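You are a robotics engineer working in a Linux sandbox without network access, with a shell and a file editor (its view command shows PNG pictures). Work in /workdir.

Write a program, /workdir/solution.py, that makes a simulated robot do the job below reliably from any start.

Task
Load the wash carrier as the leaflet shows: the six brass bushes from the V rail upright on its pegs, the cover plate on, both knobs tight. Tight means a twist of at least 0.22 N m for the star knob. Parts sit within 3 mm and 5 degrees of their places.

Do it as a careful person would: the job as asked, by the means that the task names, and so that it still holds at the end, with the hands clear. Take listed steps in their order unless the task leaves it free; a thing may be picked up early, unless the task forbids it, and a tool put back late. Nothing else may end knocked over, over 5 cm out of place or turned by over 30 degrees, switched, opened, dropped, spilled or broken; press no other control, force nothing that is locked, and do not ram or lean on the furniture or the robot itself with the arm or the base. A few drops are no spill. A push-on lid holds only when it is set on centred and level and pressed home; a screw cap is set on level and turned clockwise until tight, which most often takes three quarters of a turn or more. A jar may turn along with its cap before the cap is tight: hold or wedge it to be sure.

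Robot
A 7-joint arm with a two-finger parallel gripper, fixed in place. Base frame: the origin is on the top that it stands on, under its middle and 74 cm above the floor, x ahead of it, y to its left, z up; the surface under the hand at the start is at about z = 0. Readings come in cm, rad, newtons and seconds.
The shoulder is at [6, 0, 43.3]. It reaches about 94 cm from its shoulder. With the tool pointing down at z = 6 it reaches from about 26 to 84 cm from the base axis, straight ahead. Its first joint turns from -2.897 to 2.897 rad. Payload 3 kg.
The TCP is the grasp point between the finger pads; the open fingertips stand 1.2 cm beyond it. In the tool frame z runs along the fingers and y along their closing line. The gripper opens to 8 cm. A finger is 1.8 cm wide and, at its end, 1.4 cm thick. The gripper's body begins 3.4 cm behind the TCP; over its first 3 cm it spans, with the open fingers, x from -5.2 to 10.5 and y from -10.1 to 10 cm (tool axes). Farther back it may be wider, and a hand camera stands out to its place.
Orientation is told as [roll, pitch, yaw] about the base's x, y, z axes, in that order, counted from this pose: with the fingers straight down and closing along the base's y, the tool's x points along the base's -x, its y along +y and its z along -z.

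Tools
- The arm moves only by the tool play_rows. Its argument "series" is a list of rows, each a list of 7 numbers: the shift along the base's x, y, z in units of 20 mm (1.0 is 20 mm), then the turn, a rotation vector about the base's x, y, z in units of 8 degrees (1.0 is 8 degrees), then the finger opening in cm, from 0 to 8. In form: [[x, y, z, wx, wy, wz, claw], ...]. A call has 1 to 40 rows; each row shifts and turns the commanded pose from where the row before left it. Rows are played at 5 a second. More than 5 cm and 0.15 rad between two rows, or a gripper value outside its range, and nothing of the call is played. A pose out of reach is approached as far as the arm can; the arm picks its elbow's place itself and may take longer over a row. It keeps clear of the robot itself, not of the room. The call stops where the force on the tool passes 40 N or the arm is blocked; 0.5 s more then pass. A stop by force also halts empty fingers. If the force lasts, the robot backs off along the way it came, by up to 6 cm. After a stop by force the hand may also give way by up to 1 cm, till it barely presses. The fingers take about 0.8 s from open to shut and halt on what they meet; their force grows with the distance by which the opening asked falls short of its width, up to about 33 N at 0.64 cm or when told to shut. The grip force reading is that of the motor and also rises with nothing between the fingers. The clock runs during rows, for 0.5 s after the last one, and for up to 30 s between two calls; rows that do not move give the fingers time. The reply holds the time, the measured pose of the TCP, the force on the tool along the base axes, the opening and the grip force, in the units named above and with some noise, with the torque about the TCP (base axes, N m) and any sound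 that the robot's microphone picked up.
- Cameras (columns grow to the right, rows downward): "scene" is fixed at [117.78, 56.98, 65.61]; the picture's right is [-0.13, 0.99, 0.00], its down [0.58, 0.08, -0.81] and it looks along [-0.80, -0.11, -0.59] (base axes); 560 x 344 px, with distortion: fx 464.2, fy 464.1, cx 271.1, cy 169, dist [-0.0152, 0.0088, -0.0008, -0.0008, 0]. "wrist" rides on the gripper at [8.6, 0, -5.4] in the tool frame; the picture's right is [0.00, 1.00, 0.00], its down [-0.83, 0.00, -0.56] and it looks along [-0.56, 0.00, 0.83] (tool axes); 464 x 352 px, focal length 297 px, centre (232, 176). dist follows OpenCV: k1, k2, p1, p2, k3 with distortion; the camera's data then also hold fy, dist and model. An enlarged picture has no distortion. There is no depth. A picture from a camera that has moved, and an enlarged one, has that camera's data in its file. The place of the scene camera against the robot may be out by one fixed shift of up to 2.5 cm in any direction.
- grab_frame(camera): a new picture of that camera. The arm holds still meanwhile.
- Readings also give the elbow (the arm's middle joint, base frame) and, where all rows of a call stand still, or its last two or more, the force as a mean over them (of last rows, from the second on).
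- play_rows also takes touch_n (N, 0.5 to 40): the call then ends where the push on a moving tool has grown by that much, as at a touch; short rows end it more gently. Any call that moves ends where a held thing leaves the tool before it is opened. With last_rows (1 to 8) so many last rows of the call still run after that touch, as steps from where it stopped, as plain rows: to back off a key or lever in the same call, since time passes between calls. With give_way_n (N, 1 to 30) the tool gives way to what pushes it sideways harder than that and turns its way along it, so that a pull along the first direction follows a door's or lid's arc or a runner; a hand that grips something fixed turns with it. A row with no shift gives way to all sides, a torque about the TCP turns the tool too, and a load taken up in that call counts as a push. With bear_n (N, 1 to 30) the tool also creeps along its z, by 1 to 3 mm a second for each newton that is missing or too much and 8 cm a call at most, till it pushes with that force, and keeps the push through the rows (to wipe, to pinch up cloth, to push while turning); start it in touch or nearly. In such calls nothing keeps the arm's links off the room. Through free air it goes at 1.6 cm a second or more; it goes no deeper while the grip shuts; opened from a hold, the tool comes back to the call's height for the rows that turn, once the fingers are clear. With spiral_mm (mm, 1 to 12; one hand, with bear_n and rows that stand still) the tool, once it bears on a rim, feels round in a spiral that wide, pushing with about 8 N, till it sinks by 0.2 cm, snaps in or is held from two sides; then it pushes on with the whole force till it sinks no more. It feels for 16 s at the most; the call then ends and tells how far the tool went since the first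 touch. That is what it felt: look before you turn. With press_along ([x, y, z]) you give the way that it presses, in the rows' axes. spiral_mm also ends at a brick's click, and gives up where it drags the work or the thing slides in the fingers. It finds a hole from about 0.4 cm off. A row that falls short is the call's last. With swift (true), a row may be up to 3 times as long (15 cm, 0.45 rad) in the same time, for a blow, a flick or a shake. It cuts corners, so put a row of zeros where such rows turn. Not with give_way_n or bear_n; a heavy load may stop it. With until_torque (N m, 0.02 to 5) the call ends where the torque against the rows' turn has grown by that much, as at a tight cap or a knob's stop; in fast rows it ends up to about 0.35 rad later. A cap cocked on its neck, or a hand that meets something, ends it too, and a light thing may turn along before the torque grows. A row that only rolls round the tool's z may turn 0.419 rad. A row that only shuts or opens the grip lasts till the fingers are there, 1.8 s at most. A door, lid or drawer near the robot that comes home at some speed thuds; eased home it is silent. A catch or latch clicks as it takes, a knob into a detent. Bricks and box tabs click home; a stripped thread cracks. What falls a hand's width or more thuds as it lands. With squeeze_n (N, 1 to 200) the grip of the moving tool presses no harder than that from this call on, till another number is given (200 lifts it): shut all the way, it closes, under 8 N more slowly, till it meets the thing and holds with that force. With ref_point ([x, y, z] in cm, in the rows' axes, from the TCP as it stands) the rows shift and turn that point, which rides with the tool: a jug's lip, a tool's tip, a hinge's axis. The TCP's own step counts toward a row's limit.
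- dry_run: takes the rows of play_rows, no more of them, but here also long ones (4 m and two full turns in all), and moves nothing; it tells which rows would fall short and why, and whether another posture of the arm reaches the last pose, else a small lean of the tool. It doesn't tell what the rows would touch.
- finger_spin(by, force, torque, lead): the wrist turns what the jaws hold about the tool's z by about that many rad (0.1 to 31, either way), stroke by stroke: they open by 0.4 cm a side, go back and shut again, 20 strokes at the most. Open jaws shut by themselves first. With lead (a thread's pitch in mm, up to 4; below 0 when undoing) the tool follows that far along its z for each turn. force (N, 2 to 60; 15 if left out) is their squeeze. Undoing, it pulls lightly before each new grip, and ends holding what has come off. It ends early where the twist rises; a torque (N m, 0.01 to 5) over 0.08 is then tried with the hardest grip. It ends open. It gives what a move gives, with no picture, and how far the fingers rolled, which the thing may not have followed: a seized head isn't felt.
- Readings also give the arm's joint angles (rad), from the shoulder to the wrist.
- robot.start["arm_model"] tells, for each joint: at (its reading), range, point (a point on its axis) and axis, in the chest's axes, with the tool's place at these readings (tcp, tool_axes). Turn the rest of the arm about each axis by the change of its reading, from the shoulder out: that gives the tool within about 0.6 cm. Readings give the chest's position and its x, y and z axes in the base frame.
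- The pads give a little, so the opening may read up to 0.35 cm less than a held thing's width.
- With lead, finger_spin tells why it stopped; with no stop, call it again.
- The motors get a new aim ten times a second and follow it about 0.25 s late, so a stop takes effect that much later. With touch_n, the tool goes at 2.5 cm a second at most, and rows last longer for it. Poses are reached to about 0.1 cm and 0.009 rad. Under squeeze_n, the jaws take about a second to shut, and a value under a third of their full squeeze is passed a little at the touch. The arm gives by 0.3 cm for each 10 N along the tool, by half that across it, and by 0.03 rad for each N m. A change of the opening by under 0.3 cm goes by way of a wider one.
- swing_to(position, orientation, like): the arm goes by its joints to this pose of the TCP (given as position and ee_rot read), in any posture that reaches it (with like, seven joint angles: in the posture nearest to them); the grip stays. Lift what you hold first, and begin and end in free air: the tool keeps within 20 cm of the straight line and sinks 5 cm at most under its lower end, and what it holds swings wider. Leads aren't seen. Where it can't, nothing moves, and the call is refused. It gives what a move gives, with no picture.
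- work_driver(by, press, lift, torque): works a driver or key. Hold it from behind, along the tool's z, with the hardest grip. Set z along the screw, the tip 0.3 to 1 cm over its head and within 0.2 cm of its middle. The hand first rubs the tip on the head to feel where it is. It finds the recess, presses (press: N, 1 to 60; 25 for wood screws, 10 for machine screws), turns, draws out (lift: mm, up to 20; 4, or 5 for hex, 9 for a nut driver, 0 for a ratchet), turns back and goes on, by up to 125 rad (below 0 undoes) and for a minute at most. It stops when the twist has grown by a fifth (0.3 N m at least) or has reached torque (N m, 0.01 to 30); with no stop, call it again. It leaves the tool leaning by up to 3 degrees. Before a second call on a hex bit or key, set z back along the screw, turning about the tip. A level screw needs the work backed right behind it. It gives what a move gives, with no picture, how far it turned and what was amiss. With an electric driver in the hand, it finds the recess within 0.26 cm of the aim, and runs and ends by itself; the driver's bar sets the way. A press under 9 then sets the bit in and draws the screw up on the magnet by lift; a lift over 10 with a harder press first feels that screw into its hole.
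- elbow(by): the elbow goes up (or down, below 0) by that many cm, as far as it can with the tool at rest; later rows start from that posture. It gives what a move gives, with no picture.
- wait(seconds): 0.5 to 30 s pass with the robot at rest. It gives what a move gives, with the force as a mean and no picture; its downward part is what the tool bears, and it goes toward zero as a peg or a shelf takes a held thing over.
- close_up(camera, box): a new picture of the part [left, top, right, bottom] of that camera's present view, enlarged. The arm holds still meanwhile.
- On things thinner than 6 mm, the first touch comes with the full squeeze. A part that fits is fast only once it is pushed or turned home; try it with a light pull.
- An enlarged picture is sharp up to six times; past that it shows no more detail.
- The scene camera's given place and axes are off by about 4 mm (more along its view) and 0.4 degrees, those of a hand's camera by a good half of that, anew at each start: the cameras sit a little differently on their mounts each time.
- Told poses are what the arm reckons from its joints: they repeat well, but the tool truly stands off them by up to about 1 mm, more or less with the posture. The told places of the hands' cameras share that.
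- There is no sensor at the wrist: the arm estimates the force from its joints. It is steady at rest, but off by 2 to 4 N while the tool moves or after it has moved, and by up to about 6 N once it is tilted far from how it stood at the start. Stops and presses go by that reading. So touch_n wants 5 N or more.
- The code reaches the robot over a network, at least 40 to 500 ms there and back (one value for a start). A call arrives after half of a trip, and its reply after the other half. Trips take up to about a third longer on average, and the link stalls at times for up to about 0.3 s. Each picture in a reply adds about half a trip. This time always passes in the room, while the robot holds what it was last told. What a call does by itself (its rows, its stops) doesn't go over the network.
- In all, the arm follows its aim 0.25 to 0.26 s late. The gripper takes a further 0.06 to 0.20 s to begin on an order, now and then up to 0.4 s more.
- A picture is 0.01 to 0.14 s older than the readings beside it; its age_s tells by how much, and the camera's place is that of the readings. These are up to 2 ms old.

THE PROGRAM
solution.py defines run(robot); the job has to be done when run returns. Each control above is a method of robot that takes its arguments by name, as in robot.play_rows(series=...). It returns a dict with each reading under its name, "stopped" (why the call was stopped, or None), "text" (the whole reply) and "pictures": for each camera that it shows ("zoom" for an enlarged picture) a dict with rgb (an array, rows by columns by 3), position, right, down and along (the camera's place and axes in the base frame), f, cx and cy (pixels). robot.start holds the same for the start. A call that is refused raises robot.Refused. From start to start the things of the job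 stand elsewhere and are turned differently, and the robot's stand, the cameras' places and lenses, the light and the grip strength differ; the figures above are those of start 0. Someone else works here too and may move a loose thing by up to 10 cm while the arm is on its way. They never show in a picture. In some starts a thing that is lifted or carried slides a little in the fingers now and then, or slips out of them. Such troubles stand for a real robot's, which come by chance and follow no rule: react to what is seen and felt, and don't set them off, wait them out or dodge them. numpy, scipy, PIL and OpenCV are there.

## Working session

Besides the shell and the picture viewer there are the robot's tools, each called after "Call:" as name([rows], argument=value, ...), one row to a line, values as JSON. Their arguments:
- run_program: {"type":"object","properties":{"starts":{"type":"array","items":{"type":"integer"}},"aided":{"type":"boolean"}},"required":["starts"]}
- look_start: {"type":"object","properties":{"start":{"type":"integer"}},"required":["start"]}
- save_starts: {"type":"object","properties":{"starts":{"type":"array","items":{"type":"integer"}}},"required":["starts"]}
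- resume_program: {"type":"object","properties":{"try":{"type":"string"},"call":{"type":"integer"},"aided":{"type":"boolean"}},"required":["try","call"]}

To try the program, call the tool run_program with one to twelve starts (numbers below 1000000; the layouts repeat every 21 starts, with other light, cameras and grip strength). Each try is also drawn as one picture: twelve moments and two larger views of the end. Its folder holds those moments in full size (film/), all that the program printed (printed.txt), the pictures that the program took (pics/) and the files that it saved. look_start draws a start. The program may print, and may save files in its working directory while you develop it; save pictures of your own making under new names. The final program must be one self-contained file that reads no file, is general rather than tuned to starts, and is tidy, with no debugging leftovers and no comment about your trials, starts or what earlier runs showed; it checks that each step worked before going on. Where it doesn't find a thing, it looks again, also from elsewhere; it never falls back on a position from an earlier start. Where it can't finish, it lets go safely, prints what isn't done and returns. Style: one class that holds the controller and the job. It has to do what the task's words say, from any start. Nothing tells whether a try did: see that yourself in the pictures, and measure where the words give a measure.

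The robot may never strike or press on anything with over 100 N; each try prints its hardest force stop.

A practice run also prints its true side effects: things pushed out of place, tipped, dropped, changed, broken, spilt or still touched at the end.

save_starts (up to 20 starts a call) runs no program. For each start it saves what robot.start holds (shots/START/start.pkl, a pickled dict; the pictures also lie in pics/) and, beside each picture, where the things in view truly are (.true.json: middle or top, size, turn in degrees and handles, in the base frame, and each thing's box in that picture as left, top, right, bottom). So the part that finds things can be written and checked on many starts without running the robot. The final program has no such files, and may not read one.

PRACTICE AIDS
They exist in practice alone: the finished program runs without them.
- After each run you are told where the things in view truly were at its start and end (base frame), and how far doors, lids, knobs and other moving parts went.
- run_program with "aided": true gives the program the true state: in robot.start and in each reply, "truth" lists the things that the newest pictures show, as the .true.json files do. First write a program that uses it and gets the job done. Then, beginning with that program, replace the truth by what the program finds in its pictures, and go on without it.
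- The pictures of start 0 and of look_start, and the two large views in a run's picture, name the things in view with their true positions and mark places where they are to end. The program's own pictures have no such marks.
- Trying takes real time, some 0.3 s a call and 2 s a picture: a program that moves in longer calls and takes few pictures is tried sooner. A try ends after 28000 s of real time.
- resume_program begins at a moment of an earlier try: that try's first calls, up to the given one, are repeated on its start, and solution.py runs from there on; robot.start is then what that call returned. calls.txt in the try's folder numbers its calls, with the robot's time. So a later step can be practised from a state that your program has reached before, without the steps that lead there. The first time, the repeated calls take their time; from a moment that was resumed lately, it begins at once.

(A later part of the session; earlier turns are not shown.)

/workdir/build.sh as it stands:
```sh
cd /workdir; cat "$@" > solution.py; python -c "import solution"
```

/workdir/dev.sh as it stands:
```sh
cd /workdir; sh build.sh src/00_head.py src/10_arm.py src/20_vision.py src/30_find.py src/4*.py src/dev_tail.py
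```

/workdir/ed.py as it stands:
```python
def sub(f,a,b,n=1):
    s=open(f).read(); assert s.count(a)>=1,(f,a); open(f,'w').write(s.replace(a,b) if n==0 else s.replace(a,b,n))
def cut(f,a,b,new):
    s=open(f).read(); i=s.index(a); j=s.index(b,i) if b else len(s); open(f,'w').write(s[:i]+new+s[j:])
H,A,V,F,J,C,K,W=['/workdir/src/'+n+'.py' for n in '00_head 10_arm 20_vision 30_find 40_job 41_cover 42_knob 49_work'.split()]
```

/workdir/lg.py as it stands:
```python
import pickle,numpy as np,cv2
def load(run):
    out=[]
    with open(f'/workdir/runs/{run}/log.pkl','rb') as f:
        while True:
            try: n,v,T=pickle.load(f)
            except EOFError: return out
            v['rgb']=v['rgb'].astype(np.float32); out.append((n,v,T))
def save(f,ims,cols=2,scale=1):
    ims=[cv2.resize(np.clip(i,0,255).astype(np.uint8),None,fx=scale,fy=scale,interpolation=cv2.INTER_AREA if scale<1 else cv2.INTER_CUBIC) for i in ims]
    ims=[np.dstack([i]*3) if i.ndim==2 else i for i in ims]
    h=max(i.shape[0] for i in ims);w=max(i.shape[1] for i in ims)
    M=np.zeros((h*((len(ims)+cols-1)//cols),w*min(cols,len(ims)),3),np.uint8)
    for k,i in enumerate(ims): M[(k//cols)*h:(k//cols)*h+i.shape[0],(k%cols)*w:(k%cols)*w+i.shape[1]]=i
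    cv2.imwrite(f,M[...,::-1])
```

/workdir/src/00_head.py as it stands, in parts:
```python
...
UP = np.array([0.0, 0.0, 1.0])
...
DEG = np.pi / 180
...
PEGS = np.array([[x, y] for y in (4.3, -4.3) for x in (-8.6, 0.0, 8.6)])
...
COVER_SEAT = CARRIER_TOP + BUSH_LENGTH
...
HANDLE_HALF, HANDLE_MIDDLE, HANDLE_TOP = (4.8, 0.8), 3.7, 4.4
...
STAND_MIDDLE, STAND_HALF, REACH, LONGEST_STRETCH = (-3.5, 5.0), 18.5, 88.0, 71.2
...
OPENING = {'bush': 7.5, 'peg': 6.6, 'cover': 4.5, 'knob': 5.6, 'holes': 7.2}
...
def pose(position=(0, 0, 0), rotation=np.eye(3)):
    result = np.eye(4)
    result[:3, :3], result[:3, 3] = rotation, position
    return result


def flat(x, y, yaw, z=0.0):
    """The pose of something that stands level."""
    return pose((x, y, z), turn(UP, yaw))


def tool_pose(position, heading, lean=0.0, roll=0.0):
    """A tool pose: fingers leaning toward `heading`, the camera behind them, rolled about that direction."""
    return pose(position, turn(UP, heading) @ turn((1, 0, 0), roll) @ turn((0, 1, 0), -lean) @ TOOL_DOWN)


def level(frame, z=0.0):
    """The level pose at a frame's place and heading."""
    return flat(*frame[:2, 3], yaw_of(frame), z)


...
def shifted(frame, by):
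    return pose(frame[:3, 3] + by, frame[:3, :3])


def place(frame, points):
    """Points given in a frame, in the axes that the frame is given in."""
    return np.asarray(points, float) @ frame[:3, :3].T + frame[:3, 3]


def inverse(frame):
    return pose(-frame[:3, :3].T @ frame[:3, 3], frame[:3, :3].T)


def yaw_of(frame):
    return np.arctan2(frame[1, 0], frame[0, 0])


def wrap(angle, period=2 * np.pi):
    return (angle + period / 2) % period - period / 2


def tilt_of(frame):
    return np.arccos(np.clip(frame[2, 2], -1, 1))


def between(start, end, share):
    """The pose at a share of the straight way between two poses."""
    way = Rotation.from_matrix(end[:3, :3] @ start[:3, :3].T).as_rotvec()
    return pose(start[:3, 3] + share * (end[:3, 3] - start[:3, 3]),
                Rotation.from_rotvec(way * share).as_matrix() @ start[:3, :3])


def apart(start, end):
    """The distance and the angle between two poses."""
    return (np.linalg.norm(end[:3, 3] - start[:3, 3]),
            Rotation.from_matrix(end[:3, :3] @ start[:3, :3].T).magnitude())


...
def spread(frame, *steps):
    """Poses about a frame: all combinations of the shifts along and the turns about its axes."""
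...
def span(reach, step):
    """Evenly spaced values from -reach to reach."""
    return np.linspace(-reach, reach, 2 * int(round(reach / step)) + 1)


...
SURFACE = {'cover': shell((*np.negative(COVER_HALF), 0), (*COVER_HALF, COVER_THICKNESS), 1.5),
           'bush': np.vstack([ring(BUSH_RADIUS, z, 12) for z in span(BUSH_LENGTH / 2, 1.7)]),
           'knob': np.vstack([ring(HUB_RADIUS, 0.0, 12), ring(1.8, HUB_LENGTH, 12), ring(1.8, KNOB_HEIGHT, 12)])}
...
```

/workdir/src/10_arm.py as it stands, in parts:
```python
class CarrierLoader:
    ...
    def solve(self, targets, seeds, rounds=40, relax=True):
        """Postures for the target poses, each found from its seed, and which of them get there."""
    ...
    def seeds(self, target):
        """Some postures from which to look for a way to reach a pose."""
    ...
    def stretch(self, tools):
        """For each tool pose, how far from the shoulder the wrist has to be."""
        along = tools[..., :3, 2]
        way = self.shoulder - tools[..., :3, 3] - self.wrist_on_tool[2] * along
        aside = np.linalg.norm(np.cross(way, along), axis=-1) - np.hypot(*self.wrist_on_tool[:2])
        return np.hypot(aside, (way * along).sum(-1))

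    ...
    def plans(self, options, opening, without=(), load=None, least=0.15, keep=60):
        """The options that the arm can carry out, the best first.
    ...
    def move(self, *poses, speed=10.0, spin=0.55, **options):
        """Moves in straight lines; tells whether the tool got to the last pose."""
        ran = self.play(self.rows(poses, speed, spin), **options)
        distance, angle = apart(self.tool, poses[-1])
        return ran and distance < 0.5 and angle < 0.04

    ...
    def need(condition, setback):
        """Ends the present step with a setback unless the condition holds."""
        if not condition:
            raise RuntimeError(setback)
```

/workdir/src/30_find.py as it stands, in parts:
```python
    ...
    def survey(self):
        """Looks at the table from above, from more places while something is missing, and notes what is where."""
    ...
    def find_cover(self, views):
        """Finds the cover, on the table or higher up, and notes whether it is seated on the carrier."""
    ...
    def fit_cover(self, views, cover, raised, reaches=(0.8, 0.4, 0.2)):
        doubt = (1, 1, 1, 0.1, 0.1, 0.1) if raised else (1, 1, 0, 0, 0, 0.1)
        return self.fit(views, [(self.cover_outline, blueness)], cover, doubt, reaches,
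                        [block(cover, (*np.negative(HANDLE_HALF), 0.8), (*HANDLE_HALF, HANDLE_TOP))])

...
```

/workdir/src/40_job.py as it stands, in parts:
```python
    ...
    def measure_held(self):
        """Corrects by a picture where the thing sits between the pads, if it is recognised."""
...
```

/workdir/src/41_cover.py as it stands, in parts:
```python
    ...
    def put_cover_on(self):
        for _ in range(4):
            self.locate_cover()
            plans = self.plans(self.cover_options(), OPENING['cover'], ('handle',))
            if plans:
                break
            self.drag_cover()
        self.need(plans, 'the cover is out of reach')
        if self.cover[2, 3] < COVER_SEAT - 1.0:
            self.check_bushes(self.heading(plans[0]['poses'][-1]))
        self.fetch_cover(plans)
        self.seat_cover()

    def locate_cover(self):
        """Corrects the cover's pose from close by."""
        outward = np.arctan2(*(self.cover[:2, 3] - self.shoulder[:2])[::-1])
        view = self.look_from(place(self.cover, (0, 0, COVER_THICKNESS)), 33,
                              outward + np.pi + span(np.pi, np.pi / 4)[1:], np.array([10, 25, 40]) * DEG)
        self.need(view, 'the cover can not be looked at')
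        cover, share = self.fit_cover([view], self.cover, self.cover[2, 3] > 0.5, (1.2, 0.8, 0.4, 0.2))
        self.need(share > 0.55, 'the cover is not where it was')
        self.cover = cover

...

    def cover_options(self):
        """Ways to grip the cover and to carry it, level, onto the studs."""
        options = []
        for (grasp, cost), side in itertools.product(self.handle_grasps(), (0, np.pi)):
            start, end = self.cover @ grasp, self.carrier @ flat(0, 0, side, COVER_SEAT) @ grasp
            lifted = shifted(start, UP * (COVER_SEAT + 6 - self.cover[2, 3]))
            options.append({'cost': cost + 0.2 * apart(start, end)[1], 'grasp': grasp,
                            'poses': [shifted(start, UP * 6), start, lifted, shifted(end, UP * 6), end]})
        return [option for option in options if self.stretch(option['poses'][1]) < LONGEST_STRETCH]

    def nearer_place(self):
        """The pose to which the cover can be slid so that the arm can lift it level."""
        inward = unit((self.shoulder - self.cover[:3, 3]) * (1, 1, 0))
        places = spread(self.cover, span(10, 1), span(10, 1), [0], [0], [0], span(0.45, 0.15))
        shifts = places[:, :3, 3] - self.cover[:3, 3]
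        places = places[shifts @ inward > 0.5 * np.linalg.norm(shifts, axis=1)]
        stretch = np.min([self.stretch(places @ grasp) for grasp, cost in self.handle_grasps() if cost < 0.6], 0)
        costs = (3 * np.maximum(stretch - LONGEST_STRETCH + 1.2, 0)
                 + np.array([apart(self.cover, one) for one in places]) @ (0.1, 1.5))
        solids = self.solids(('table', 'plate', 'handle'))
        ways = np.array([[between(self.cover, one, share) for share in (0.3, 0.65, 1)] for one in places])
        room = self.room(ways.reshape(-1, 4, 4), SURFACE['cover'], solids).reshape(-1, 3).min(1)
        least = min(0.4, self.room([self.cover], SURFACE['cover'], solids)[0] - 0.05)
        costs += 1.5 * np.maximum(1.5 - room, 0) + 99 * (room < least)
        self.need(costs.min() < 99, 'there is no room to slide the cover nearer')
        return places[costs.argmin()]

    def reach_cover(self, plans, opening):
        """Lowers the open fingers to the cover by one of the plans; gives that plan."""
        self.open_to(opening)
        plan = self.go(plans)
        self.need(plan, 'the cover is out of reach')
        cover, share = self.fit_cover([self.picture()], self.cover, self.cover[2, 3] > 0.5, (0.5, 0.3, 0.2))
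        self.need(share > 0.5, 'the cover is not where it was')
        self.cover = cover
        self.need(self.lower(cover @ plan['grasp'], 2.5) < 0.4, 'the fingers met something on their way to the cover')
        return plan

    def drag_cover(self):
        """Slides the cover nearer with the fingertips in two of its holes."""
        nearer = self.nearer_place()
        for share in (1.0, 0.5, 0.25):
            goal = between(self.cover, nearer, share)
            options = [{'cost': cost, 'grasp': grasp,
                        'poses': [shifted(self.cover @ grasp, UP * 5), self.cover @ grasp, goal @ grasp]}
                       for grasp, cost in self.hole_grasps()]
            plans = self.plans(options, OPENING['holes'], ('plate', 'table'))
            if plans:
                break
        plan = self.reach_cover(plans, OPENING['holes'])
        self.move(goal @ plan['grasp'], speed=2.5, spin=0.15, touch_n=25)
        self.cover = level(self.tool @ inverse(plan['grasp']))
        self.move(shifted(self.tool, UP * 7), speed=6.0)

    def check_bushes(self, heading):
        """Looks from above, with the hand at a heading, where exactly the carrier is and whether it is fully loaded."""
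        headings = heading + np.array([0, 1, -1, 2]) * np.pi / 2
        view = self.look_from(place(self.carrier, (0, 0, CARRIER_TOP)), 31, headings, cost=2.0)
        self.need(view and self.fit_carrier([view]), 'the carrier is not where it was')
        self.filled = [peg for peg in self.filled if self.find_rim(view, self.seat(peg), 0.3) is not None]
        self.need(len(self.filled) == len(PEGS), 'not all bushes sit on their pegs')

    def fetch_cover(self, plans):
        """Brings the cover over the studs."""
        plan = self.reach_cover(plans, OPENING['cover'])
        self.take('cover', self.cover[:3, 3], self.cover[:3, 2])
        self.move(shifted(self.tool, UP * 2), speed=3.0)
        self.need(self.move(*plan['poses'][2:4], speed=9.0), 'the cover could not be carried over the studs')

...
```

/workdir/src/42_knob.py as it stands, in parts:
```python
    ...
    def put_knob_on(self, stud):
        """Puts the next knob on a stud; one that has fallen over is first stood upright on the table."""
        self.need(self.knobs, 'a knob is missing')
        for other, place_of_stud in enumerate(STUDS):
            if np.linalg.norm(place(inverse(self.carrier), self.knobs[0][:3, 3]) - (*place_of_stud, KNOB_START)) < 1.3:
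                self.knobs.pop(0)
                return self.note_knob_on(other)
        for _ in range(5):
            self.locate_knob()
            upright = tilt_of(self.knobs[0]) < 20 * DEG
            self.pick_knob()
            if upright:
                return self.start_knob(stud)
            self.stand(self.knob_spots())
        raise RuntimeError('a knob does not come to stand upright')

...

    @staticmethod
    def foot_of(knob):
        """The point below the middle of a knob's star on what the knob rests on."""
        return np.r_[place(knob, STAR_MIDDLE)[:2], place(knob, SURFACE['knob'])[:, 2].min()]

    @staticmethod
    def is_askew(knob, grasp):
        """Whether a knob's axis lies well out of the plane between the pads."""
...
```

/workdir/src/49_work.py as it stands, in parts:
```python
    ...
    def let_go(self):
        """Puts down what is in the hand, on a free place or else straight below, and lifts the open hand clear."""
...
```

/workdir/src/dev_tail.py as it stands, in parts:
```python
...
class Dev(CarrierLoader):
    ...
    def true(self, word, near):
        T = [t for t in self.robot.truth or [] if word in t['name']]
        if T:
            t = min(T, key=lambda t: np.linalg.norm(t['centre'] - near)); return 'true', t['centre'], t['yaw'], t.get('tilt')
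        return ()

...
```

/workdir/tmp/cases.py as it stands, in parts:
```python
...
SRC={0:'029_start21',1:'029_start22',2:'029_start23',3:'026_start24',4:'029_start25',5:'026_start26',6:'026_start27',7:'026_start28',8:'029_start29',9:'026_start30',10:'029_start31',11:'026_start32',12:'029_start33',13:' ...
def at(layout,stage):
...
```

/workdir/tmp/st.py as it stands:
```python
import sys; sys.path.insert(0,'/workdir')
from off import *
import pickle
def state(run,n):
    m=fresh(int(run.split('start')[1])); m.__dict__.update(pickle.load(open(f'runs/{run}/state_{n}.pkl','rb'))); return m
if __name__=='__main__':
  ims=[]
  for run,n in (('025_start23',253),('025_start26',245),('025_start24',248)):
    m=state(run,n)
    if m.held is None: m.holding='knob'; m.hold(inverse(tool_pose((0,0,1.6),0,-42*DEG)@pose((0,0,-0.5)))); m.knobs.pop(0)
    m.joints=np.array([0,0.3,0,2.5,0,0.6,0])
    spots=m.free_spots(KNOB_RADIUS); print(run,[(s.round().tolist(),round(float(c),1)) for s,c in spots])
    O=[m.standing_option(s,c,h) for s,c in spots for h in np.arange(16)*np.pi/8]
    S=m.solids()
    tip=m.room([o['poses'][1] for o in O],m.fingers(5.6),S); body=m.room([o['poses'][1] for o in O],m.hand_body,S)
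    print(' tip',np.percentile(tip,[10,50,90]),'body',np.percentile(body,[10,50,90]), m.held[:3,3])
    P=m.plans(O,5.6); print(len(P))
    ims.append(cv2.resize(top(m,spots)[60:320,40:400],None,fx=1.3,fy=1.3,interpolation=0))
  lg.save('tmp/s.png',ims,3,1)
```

```bash
cd /workdir && cat > tmp/e6.py <<'E'
from ed import *
cut(C,'''    @staticmethod
    def handle_grasps():''','''    @staticmethod
    def hole_grasps''','''    @staticmethod
    def handle_grasps(roll=0.0):
        """Tool poses on the cover's handle, in the cover's axes, each with a cost."""
        return [(tool_pose((0, 0, HANDLE_MIDDLE), side, lean * DEG, roll * DEG) @ pose((0, 0, -0.3)),
                 0.02 * abs(lean) + 0.25 * abs(roll)) for side in (0, np.pi) for lean in (0, 12, -12, 24, -24, -34)]

''')
cut(C,'''    def cover_options(self):''','''    def reach_cover(''','''    def cover_options(self):
        """Ways to grip the cover and to carry it onto the studs; rolled about the handle, the hand reaches farther."""
        options = []
        for roll, side in itertools.product((0, 4, -4, 8, -8), (0, np.pi)):
            for (grasp, cost), (hanging, _) in zip(self.handle_grasps(roll), self.handle_grasps()):
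                start, end = self.cover @ grasp, self.carrier @ flat(0, 0, side, COVER_SEAT) @ hanging
                lifted = shifted(start, UP * (COVER_SEAT + 6 - self.cover[2, 3]))
                cost += 0.2 * apart(start, end)[1] + 2 * max(self.stretch(start) - LONGEST_STRETCH + 1, 0)
                options.append({'cost': cost, 'grasp': grasp,
                                'poses': [shifted(start, UP * 6), start, lifted, shifted(end, UP * 6), end]})
        return [option for option in options if self.stretch(option['poses'][1]) < LONGEST_STRETCH]

    def nearer_place(self):
        """The pose to which the cover is best slid, so that the hand both reaches its handle and has room there."""
        solids = self.solids(('table', 'plate', 'handle'))
        places = spread(self.cover, span(10, 1), span(10, 1), [0], [0], [0], span(0.45, 0.15))
        grasps = np.array([grasp for grasp, cost in self.handle_grasps() if cost < 0.6])
        too_far = 3 * np.maximum(self.stretch(places[:, None] @ grasps) - LONGEST_STRETCH + 1.2, 0)
        effort = np.array([apart(self.cover, one) for one in places]) @ (0.1, 1.5)
        ways = np.array([[between(self.cover, one, share) for share in (0.3, 0.65, 1)] for one in places])
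        room = self.room(ways.reshape(-1, 4, 4), SURFACE['cover'], solids).reshape(-1, 3).min(1)
        least = min(0.4, self.room([self.cover], SURFACE['cover'], solids)[0] - 0.05)
        costs = effort + 1.5 * np.maximum(1.5 - room, 0) + 99 * ((room < least) | (effort < 0.15))
        best = np.argsort(costs + too_far.min(1))[:150]
        hands = (places[best, None] @ grasps).reshape(-1, 4, 4)
        hand_room = self.room(hands, self.hand_body[::3], solids).reshape(len(best), -1)
        costs = costs[best] + (too_far[best] + 5 * np.maximum(1.8 - hand_room, 0)).min(1)
        self.need(costs.min() < 99, 'there is no room to slide the cover nearer')
        return places[best[costs.argmin()]]

''')
E
python tmp/e6.py; sh dev.sh; cat > tmp/cov.py <<'E'
from cases import *
part=int(sys.argv[1]); rng=np.random.default_rng(part); N=int(sys.argv[2])
def attempt(m):
    log=[]
    for i in range(4):
        P=m.plans(m.cover_options(),4.5,('handle',))
        if P:
            g=P[0]['grasp']; return True,log+['roll %.0f room %.1f cost %.1f'%(np.arcsin(g[2,1])/DEG,P[0]['room'],P[0]['cost'])]
        try: nearer=m.nearer_place()
        except RuntimeError as e: return False,log+['no room']
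        for share in (1,.5,.25):
            goal=between(m.cover,nearer,share)
            Q=m.plans([{'cost':c,'grasp':g,'poses':[shifted(m.cover@g,UP*5),m.cover@g,goal@g]} for g,c in m.hole_grasps()],7.2,('plate','table'))
            if Q: break
        if not Q: return False,log+['no drag']
        d,a=apart(m.cover,goal); log.append('drag %.1f/%.0f'%(d,a/DEG))
        lag=between(m.cover,goal,max(0,1-0.5/max(d,0.01)))
        w=wrap(yaw_of(goal)-yaw_of(m.cover)); m.cover=flat(*lag[:2,3],yaw_of(m.cover)+np.sign(w)*max(abs(w)-3*DEG,0))
    return False,log
for layout in list(SRC)[::-1][part::2]:
    m=at(layout,'put_cover_on'); c0=m.cover.copy(); S=m.solids(('table','plate','handle'))
    for i in range(N):
        for _ in range(200):
            r,a=(rng.uniform(4,10),rng.uniform(0,7)) if i else (0,0)
            m.cover=shifted(c0@flat(0,0,rng.uniform(-.25,.25)*(i>0)),[r*np.cos(a),r*np.sin(a),0])
            uv=place(inverse(m.rail),m.cover[:3,3])
            if not i or (m.room([m.cover],SURFACE['cover'],S)[0]>0.3 and abs(uv[0])<56 and uv[1]>-27): break
        c=xyw(m.cover); ok,log=attempt(m)
        print(layout,'ok ' if ok else 'BAD',c[[0,1,3]].round(),'%.0f'%np.linalg.norm(c[:2]-m.shoulder[:2]),*log,flush=True)
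E
(OMP_NUM_THREADS=1 timeout 560 python tmp/cov.py 0 6 > tmp/cov0.txt 2>&1 &  OMP_NUM_THREADS=1 timeout 560 python tmp/cov.py 1 6 > tmp/cov1.txt 2>&1; wait); cat tmp/cov0.txt tmp/cov1.txt
```

```text
20 ok  [ 60.  65. 157.] 85 drag 7.2/17 roll 8 room 1.6 cost 2.9
20 BAD [ 66.  66. 143.] 89 no drag
20 BAD [ 69.  66. 160.] 91 no drag
20 BAD [ 69.  65. 167.] 91 no drag
20 ok  [ 62.  61. 148.] 83 drag 12.8/26 roll -4 room 1.8 cost 1.8
20 BAD [ 67.  66. 146.] 90 no drag
18 ok  [ 83. -12.  21.] 78 roll 0 room 1.9 cost 1.3
18 ok  [91. -7. 26.] 86 drag 4.5/0 roll 0 room 1.8 cost 1.6
18 ok  [ 84. -20.  17.] 80 roll 0 room 1.8 cost 1.6
18 ok  [ 85. -17.  21.] 80 roll 0 room 1.8 cost 1.6
18 ok  [ 80. -17.  16.] 76 roll 0 room 2.1 cost 0.9
18 ok  [ 89. -12.  13.] 84 drag 2.8/0 roll 0 room 1.8 cost 1.8
16 ok  [85.  9. 95.] 80 roll 8 room 1.6 cost 4.6
16 ok  [ 89.   7. 103.] 83 drag 7.1/9 roll 0 room 1.9 cost 1.9
16 ok  [90.  9. 82.] 85 drag 8.0/0 roll 0 room 1.8 cost 1.4
16 ok  [88. 15. 93.] 83 drag 6.0/9 roll 4 room 1.6 cost 2.1
16 ok  [86. 16. 83.] 82 drag 5.0/0 roll 0 room 1.9 cost 1.2
16 ok  [ 81.  16. 100.] 77 roll 4 room 1.6 cost 2.1
14 ok  [ 90.   7. 126.] 85 drag 11.2/0 roll 0 room 1.8 cost 1.5
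14 BAD [ 98.   9. 124.] 92 no drag
14 BAD [ 96.  12. 139.] 91 no drag
14 ok  [ 94.   1. 126.] 88 drag 8.5/0 roll 0 room 1.3 cost 1.7
14 BAD [ 95.   2. 124.] 89 no drag
14 ok  [ 92.  -1. 138.] 86 drag 5.7/0 roll 0 room 1.3 cost 1.8
12 ok  [ 87.  -7. 104.] 82 drag 5.0/9 roll 0 room 1.8 cost 1.4
12 ok  [ 96.  -5. 117.] 90 drag 9.1/26 roll 0 room 1.3 cost 1.9
12 ok  [ 91.  -8. 118.] 86 drag 8.1/0 roll 0 room 1.3 cost 1.7
12 ok  [ 92.   2. 117.] 86 drag 4.9/13 drag 5.8/17 roll 0 room 2.1 cost 1.4
12 BAD [ 95. -11. 103.] 90 no drag
12 ok  [ 92. -10. 116.] 86 drag 8.0/0 roll 0 room 1.3 cost 1.7
10 ok  [ 91.  -3. 162.] 85 roll 0 room 1.3 cost 5.1
10 ok  [ 92.  -7. 165.] 87 drag 4.5/0 roll 0 room 1.3 cost 2.4
10 ok  [ 92.  -7. 148.] 86 drag 5.0/0 roll 0 room 1.3 cost 1.9
10 ok  [ 95.  -5. 149.] 89 drag 7.8/0 roll 0 room 1.3 cost 1.9
10 ok  [ 90.   7. 151.] 85 drag 5.8/26 roll 0 room 1.8 cost 1.6
10 ok  [ 87.  -8. 163.] 82 roll 0 room 1.8 cost 1.9
8 ok  [ 45. -74. 131.] 84 roll -4 room 1.5 cost 5.1
8 ok  [ 41. -78. 134.] 85 drag 8.1/0 roll 0 room 1.8 cost 1.6
8 ok  [ 54. -71. 140.] 86 drag 4.0/0 roll 0 room 1.8 cost 2.0
8 ok  [ 51. -77. 117.] 89 drag 7.0/9 roll 0 room 1.8 cost 2.2
8 ok  [ 50. -71. 135.] 83 roll 0 room 1.8 cost 4.1
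8 BAD [ 46. -79. 144.] 89 no drag
6 ok  [90. -8.  1.] 84 roll 0 room 1.3 cost 5.5
6 ok  [99. -4. -2.] 93 drag 10.0/9 roll 0 room 1.3 cost 3.2
6 BAD [99. -9.  1.] 94 no drag
6 ok  [95. -4. -4.] 89 drag 7.3/17 roll 0 room 1.3 cost 2.1
6 ok  [95. -8. 10.] 90 drag 9.2/9 roll 0 room 1.8 cost 2.1
6 ok  [97. -4. 13.] 92 drag 10.8/17 roll 0 room 1.8 cost 1.5
4 ok  [ 56. -68.  44.] 84 drag 8.0/9 roll 0 room 2.1 cost 1.5
4 ok  [ 54. -59.  34.] 76 roll 0 room 2.1 cost 0.8
4 BAD [ 58. -76.  34.] 92 no drag
4 ok  [ 62. -68.  46.] 88 drag 5.6/9 drag 5.8/17 roll 4 room 1.6 cost 2.3
4 ok  [ 57. -61.  45.] 79 roll -8 room 1.6 cost 4.1
4 ok  [ 61. -64.  58.] 85 drag 8.1/26 roll -4 room 1.8 cost 1.8
2 ok  [90. -0. 51.] 84 drag 4.5/0 roll 0 room 1.3 cost 1.7
2 ok  [93. -3. 65.] 87 drag 8.9/0 roll 0 room 1.8 cost 1.6
2 BAD [97.  3. 39.] 91 no drag
2 ok  [94. -6. 42.] 88 drag 7.8/0 roll 0 room 1.8 cost 1.5
2 ok  [96.  2. 57.] 90 drag 2.7/0 drag 8.5/0 roll 0 room 1.3 cost 1.7
2 ok  [86.  1. 62.] 80 roll -4 room 1.5 cost 2.5
0 ok  [ 55.  67. 128.] 83 drag 10.8/9 roll 0 room 1.8 cost 1.4
0 ok  [ 61.  60. 140.] 81 drag 4.1/17 roll -4 room 1.8 cost 1.9
0 ok  [ 59.  69. 116.] 88 drag 6.1/4 drag 5.8/0 roll 0 room 1.8 cost 1.8
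0 ok  [ 55.  62. 123.] 79 roll 4 room 1.5 cost 2.9
0 BAD [ 62.  72. 131.] 92 no drag
0 ok  [ 59.  64. 128.] 83 drag 7.8/9 roll -4 room 1.8 cost 2.1
19 ok  [ 90.   2. 156.] 84 roll 0 room 1.3 cost 3.6
19 ok  [ 95.  11. 169.] 90 drag 11.2/0 roll 0 room 1.3 cost 2.0
19 ok  [ 85.  -2. 143.] 79 roll 0 room 1.9 cost 1.4
19 ok  [ 83.  -3. 151.] 77 roll 0 room 1.9 cost 1.5
19 ok  [ 93.  -2. 150.] 87 drag 5.4/0 roll 0 room 1.3 cost 1.8
19 ok  [ 96.   6. 169.] 90 drag 8.1/0 roll 0 room 1.3 cost 2.0
17 ok  [ 69. -55.   9.] 83 roll 8 room 1.2 cost 6.4
17 BAD [ 74. -61.  12.] 91 no drag
17 ok  [ 78. -53.  10.] 89 drag 5.2/0 drag 5.4/0 roll 0 room 1.8 cost 1.6
17 ok  [ 75. -52.  13.] 86 drag 7.6/0 roll 0 room 1.8 cost 1.5
17 ok  [ 64. -63.   2.] 85 drag 3.6/26 roll 0 room 1.8 cost 2.5
17 ok  [ 60. -59.   9.] 80 roll 0 room 1.3 cost 1.8
15 ok  [91.  8. 29.] 85 drag 3.2/9 roll 0 room 1.8 cost 2.6
15 BAD [95.  6. 34.] 89 no drag
15 ok  [93. 17. 37.] 89 drag 4.0/0 drag 5.1/0 roll 0 room 1.8 cost 1.7
15 ok  [95. 11. 39.] 90 drag 4.2/0 drag 5.0/0 roll 0 room 1.8 cost 1.8
15 BAD [100.   7.  28.] 94 no drag
15 BAD [97.  9. 33.] 91 no drag
13 ok  [ 63. -63.  37.] 84 drag 8.1/0 roll 0 room 2.1 cost 1.7
13 ok  [ 59. -54.  29.] 76 roll 0 room 2.1 cost 0.9
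13 BAD [ 69. -67.  50.] 92 no drag
13 ok  [ 58. -64.  48.] 82 drag 6.1/9 roll 0 room 2.1 cost 1.2
13 ok  [ 59. -68.  23.] 86 drag 9.1/0 roll 0 room 1.8 cost 1.9
13 BAD [ 71. -61.  46.] 89 no drag
11 ok  [ 65. -60.  60.] 84 drag 7.8/26 roll -4 room 1.8 cost 1.9
11 BAD [ 70. -62.  48.] 89 no drag
11 ok  [ 66. -66.  51.] 89 drag 6.1/13 drag 7.3/9 roll -4 room 1.8 cost 1.9
11 ok  [ 72. -59.  53.] 88 drag 10.2/26 roll -4 room 1.6 cost 2.7
11 ok  [ 70. -55.  64.] 85 drag 9.2/26 roll 0 room 1.9 cost 1.8
11 ok  [ 67. -66.  65.] 90 drag 7.1/13 drag 6.3/26 roll 4 room 1.6 cost 2.2
9 ok  [ 55. -68. 138.] 84 roll 0 room 1.3 cost 4.6
9 ok  [ 54. -64. 146.] 80 roll 0 room 1.9 cost 1.3
9 ok  [ 62. -71. 145.] 90 drag 8.2/0 roll 0 room 1.8 cost 1.9
9 ok  [ 55. -63. 132.] 80 roll 0 room 1.8 cost 2.0
9 ok  [ 51. -63. 140.] 78 roll 0 room 1.9 cost 1.3
9 BAD [ 61. -75. 147.] 93 no drag
7 ok  [91.  5. 52.] 85 drag 5.4/0 roll 0 room 1.3 cost 1.7
7 BAD [99.  6. 57.] 93 no drag
7 BAD [97.  9. 52.] 92 no drag
7 ok  [94. 10. 52.] 89 drag 4.2/0 drag 5.0/0 roll 0 room 1.3 cost 1.7
7 ok  [87. 13. 60.] 82 roll 4 room 1.3 cost 3.6
7 ok  [95. 12. 65.] 90 drag 5.1/0 drag 5.8/0 roll 0 room 1.8 cost 1.6
5 ok  [ 60. -64. 123.] 83 roll 0 room 1.8 cost 4.0
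5 ok  [ 65. -66. 113.] 88 drag 6.3/0 roll 0 room 1.3 cost 2.6
5 ok  [ 65. -66. 120.] 88 drag 7.1/0 roll 0 room 1.8 cost 2.5
5 ok  [ 56. -65. 137.] 82 roll 0 room 1.8 cost 1.7
5 ok  [ 63. -69. 122.] 89 drag 7.1/0 roll 0 room 1.8 cost 2.3
5 ok  [ 65. -63. 109.] 87 drag 5.0/9 roll 0 room 1.8 cost 2.8
3 ok  [ 88. -16.   2.] 83 roll 0 room 1.3 cost 3.0
3 ok  [85. -6. 12.] 79 roll 0 room 1.9 cost 1.3
3 ok  [ 94. -21.   5.] 90 drag 8.5/0 roll 0 room 1.8 cost 1.8
3 ok  [ 91. -21. -12.] 88 drag 6.0/0 roll 0 room 1.8 cost 2.2
3 ok  [ 82. -13.   1.] 77 roll 0 room 1.9 cost 1.8
3 ok  [ 88. -11.   3.] 83 roll 0 room 1.8 cost 2.3
1 ok  [ 49. -67. 127.] 79 roll 0 room 1.9 cost 1.8
1 ok  [ 45. -75. 137.] 84 roll 0 room 1.3 cost 6.2
1 ok  [ 45. -74. 121.] 84 roll 0 room 1.3 cost 4.8
1 ok  [ 46. -73. 113.] 84 roll 0 room 1.3 cost 4.2
1 ok  [ 49. -72. 129.] 84 roll 0 room 1.3 cost 4.8
1 ok  [ 55. -64. 140.] 81 roll 0 room 1.8 cost 1.6
```

```bash
cd /workdir && cat > tmp/hook.py <<'E'
from cases import *
import re
m=at(2,'put_cover_on')
for lean in (20,30,-30,-36,-42,-47,-52):
    rs=np.arange(70,100,0.1)
    st=[m.stretch(tool_pose((6+r,0,0.8),0 if lean>0 else np.pi,lean*DEG)@pose((0,0,-1.2))) for r in rs]
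    r=rs[np.searchsorted(st,71.4)-1]
    t=tool_pose((6+r,0,0.8),0 if lean>0 else np.pi,lean*DEG)@pose((0,0,-1.2))
    p,ok=m.solve(np.repeat(t[None],6,0),m.seeds(t))
    print(lean,'%.1f'%r,ok,p[ok][:1],'body low %.1f'%place(t,m.hand_body)[:,2].min())
for l in open('tmp/cov0.txt').readlines()+open('tmp/cov1.txt').readlines():
    if 'BAD' in l:
        x,y,w=map(float,re.search(r'\[(.*)\]',l)[1].split())
        h=place(flat(x,y,w*DEG),np.c_[PEGS,np.zeros(6)])
        print(l.split()[0],'%.1f'%np.linalg.norm((h-m.shoulder)[:,:2],axis=1).min(),end='; ')
E
python tmp/hook.py; echo; python - <<'E'
import sys,glob; sys.path.insert(0,'/workdir')
import lg,numpy as np
np.set_printoptions(precision=1,suppress=True)
for d in sorted(glob.glob('/workdir/runs/0[012]*_start*/log.txt')):
    t=open(d).read()
    if 'the cover is not where it was' in t:
        run=d.split('/')[-2]; last=None; out=[]
        try: L=lg.load(run)
        except Exception: continue
        for n,v,T in L:
            c=[np.r_[x['centre'][:2],x['yaw']] for x in T or [] if 'cover' in x['name']]
            if c and (last is None or np.abs(c[0]-last)[:2].max()>1): last=c[0]; out.append('%s %s'%(n.split()[0],last))
        print(run,out)
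E
```

```text
20 82.6 [ True  True  True False  True  True] [[-0.    1.53  0.    0.72 -0.01  0.54  0.  ]] body low 3.3
30 84.2 [ True  True  True False  True  True] [[-0.    1.58  0.    0.73 -0.01  0.32  0.  ]] body low 1.3
-30 84.2 [False  True  True  True False False] [[ 0.    1.58 -0.    0.73  0.    0.31 -3.14]] body low 3.0
-36 84.7 [False  True  True  True False False] [[ 0.    1.6  -0.    0.73  0.    0.18 -3.14]] body low 2.2
-42 84.9 [False  True  True  True False False] [[ 0.    1.64 -0.    0.72  0.    0.04 -3.14]] body low 1.4
-47 84.7 [False  True  True  True False False] [[ 0.    1.67  0.    0.73 -0.   -0.08 -3.14]] body low 0.7
-52 84.3 [False False False False False False] [] body low 0.1
20 84.5; 20 84.1; 20 82.6; 20 84.7; 14 84.8; 14 82.0; 14 80.9; 12 83.0; 8 78.9; 6 84.5; 4 87.8; 2 81.6; 0 85.7; 17 82.9; 15 79.6; 15 84.7; 15 81.8; 13 87.1; 13 84.8; 11 84.8; 9 83.4; 7 84.7; 7 82.5; 
013_start0 ['0 [ 55.2  67.1 129. ]']
013_start1 ['0 [ 49.  -66.7 -53. ]']
013_start11 ['0 [  65.2  -59.8 -120. ]']
013_start14 ['0 [ 90.3   7.2 126. ]', '202 [ 85.4  -2.7 126. ]']
013_start19 ['0 [ 89.9   2.1 156. ]']
013_start6 ['0 [90.  -7.5  1. ]']
013_start7 ['0 [  91.2    5.4 -128. ]']
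025_start21 ['0 [ 55.2  67.1 129. ]', '204 [ 55.8  73.3 129. ]']
026_start27 ['0 [90.  -7.6  1. ]', '198 [ 91.9 -12.6   1. ]', '217 [87.9 -4.6  9. ]', '229 [ 55.1 -12.3 163. ]']
```

```bash
cd /workdir && cat > tmp/e7.py <<'E'
from ed import *
sub(C,'''    def cover_options(self):''','''    def hook_grasps(self):
        """Tool poses, at full stretch, with one fingertip in a hole and the other above the plate, each with a cost."""
        grasps, shoulder = [], place(inverse(self.cover), self.shoulder)[:2]
        for hole, side, lean in itertools.product(PEGS, (-1, 1), np.array([28, -30, -42]) * DEG):
            corner = 0.9 * np.sin(lean)
            tip = (flat(*hole, np.arctan2(*(shoulder - hole)[::-1]) + np.pi * (lean > 0))
                   @ tool_pose((corner, 0, 0.25 + abs(corner)), 0, lean, side * 9 * DEG))
            grasps.append((tip @ pose((0, side * (OPENING['holes'] / 2 + 0.7), -1.2)), abs(lean)))
        return grasps

    def cover_options(self):''')
cut(C,'''    def drag_cover(self):''','''    def check_bushes(''','''    def drag_cover(self):
        """Slides the cover nearer with the fingertips in two of its holes, or else a short way with one."""
        nearer = self.nearer_place()
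        pull = (nearer - self.cover)[:3, 3]
        ways = [(self.hole_grasps(), between(self.cover, nearer, share)) for share in (1.0, 0.5, 0.25)]
        ways.append((self.hook_grasps(), shifted(self.cover, pull * 5 / max(np.linalg.norm(pull), 5))))
        for grasps, goal in ways:
            options = [{'cost': cost, 'grasp': grasp,
                        'poses': [shifted(self.cover @ grasp, UP * 5), self.cover @ grasp, goal @ grasp]}
                       for grasp, cost in grasps]
            plans = self.plans(options, OPENING['holes'], ('plate', 'table'))
            if plans:
                break
        plan = self.reach_cover(plans, OPENING['holes'])
        self.move(goal @ plan['grasp'], speed=2.5, spin=0.15, touch_n=25)
        self.cover = level(self.tool @ inverse(plan['grasp']))
        self.move(self.tool @ pose((0, 0, -2)), shifted(self.tool @ pose((0, 0, -2)), UP * 6), speed=6.0)

''')
sub(C,"""        self.need(view, 'the cover can not be looked at')
        cover, share = self.fit_cover([view], self.cover, self.cover[2, 3] > 0.5, (1.2, 0.8, 0.4, 0.2))
""","""        self.need(view, 'the cover can not be looked at')
        self.find_cover([view])
        cover, share = self.fit_cover([view], self.cover, self.cover[2, 3] > 0.5, (1.2, 0.8, 0.4, 0.2))
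""")
sub(C,"        for _ in range(4):\n            self.locate_cover()","        for _ in range(5):\n            self.locate_cover()")
E
python tmp/e7.py; sh dev.sh; cp dev_main.py tmp/dev_drop.py; cat > dev_main.py <<'E'
m.survey()
m.filled=list(range(6))
def tr(): return m.true('cover', m.cover[:3,3])
m.locate_cover(); print('cover', m.cover[:3,3], yaw_of(m.cover)/DEG, *tr())
hg=m.hole_grasps; m.hole_grasps=lambda: []
try:
    m.drag_cover()
except RuntimeError as e: print('hook failed', e)
m.hole_grasps=hg
print('after hook believed', m.cover[:3,3], yaw_of(m.cover)/DEG, m.stopped)
for i in range(4):
    m.locate_cover(); print('cover', m.cover[:3,3], yaw_of(m.cover)/DEG, *tr())
    P=[p for p in m.plans(m.cover_options(), OPENING['cover'], ('handle',)) if abs(p['grasp'][2,1])>0.12]
    if P: break
    m.drag_cover()
print('grasp', P[0]['grasp'][2,:3], P[0]['cost'])
m.fetch_cover(P)
b=m.held; m.measure_held(); w=m.tool@m.held
print('held moved', m.held[:3,3]-b[:3,3], 'at', w[:3,3], yaw_of(w)/DEG, tilt_of(w)/DEG, *tr())
m.let_go()
E
```

```text
(no output)
```

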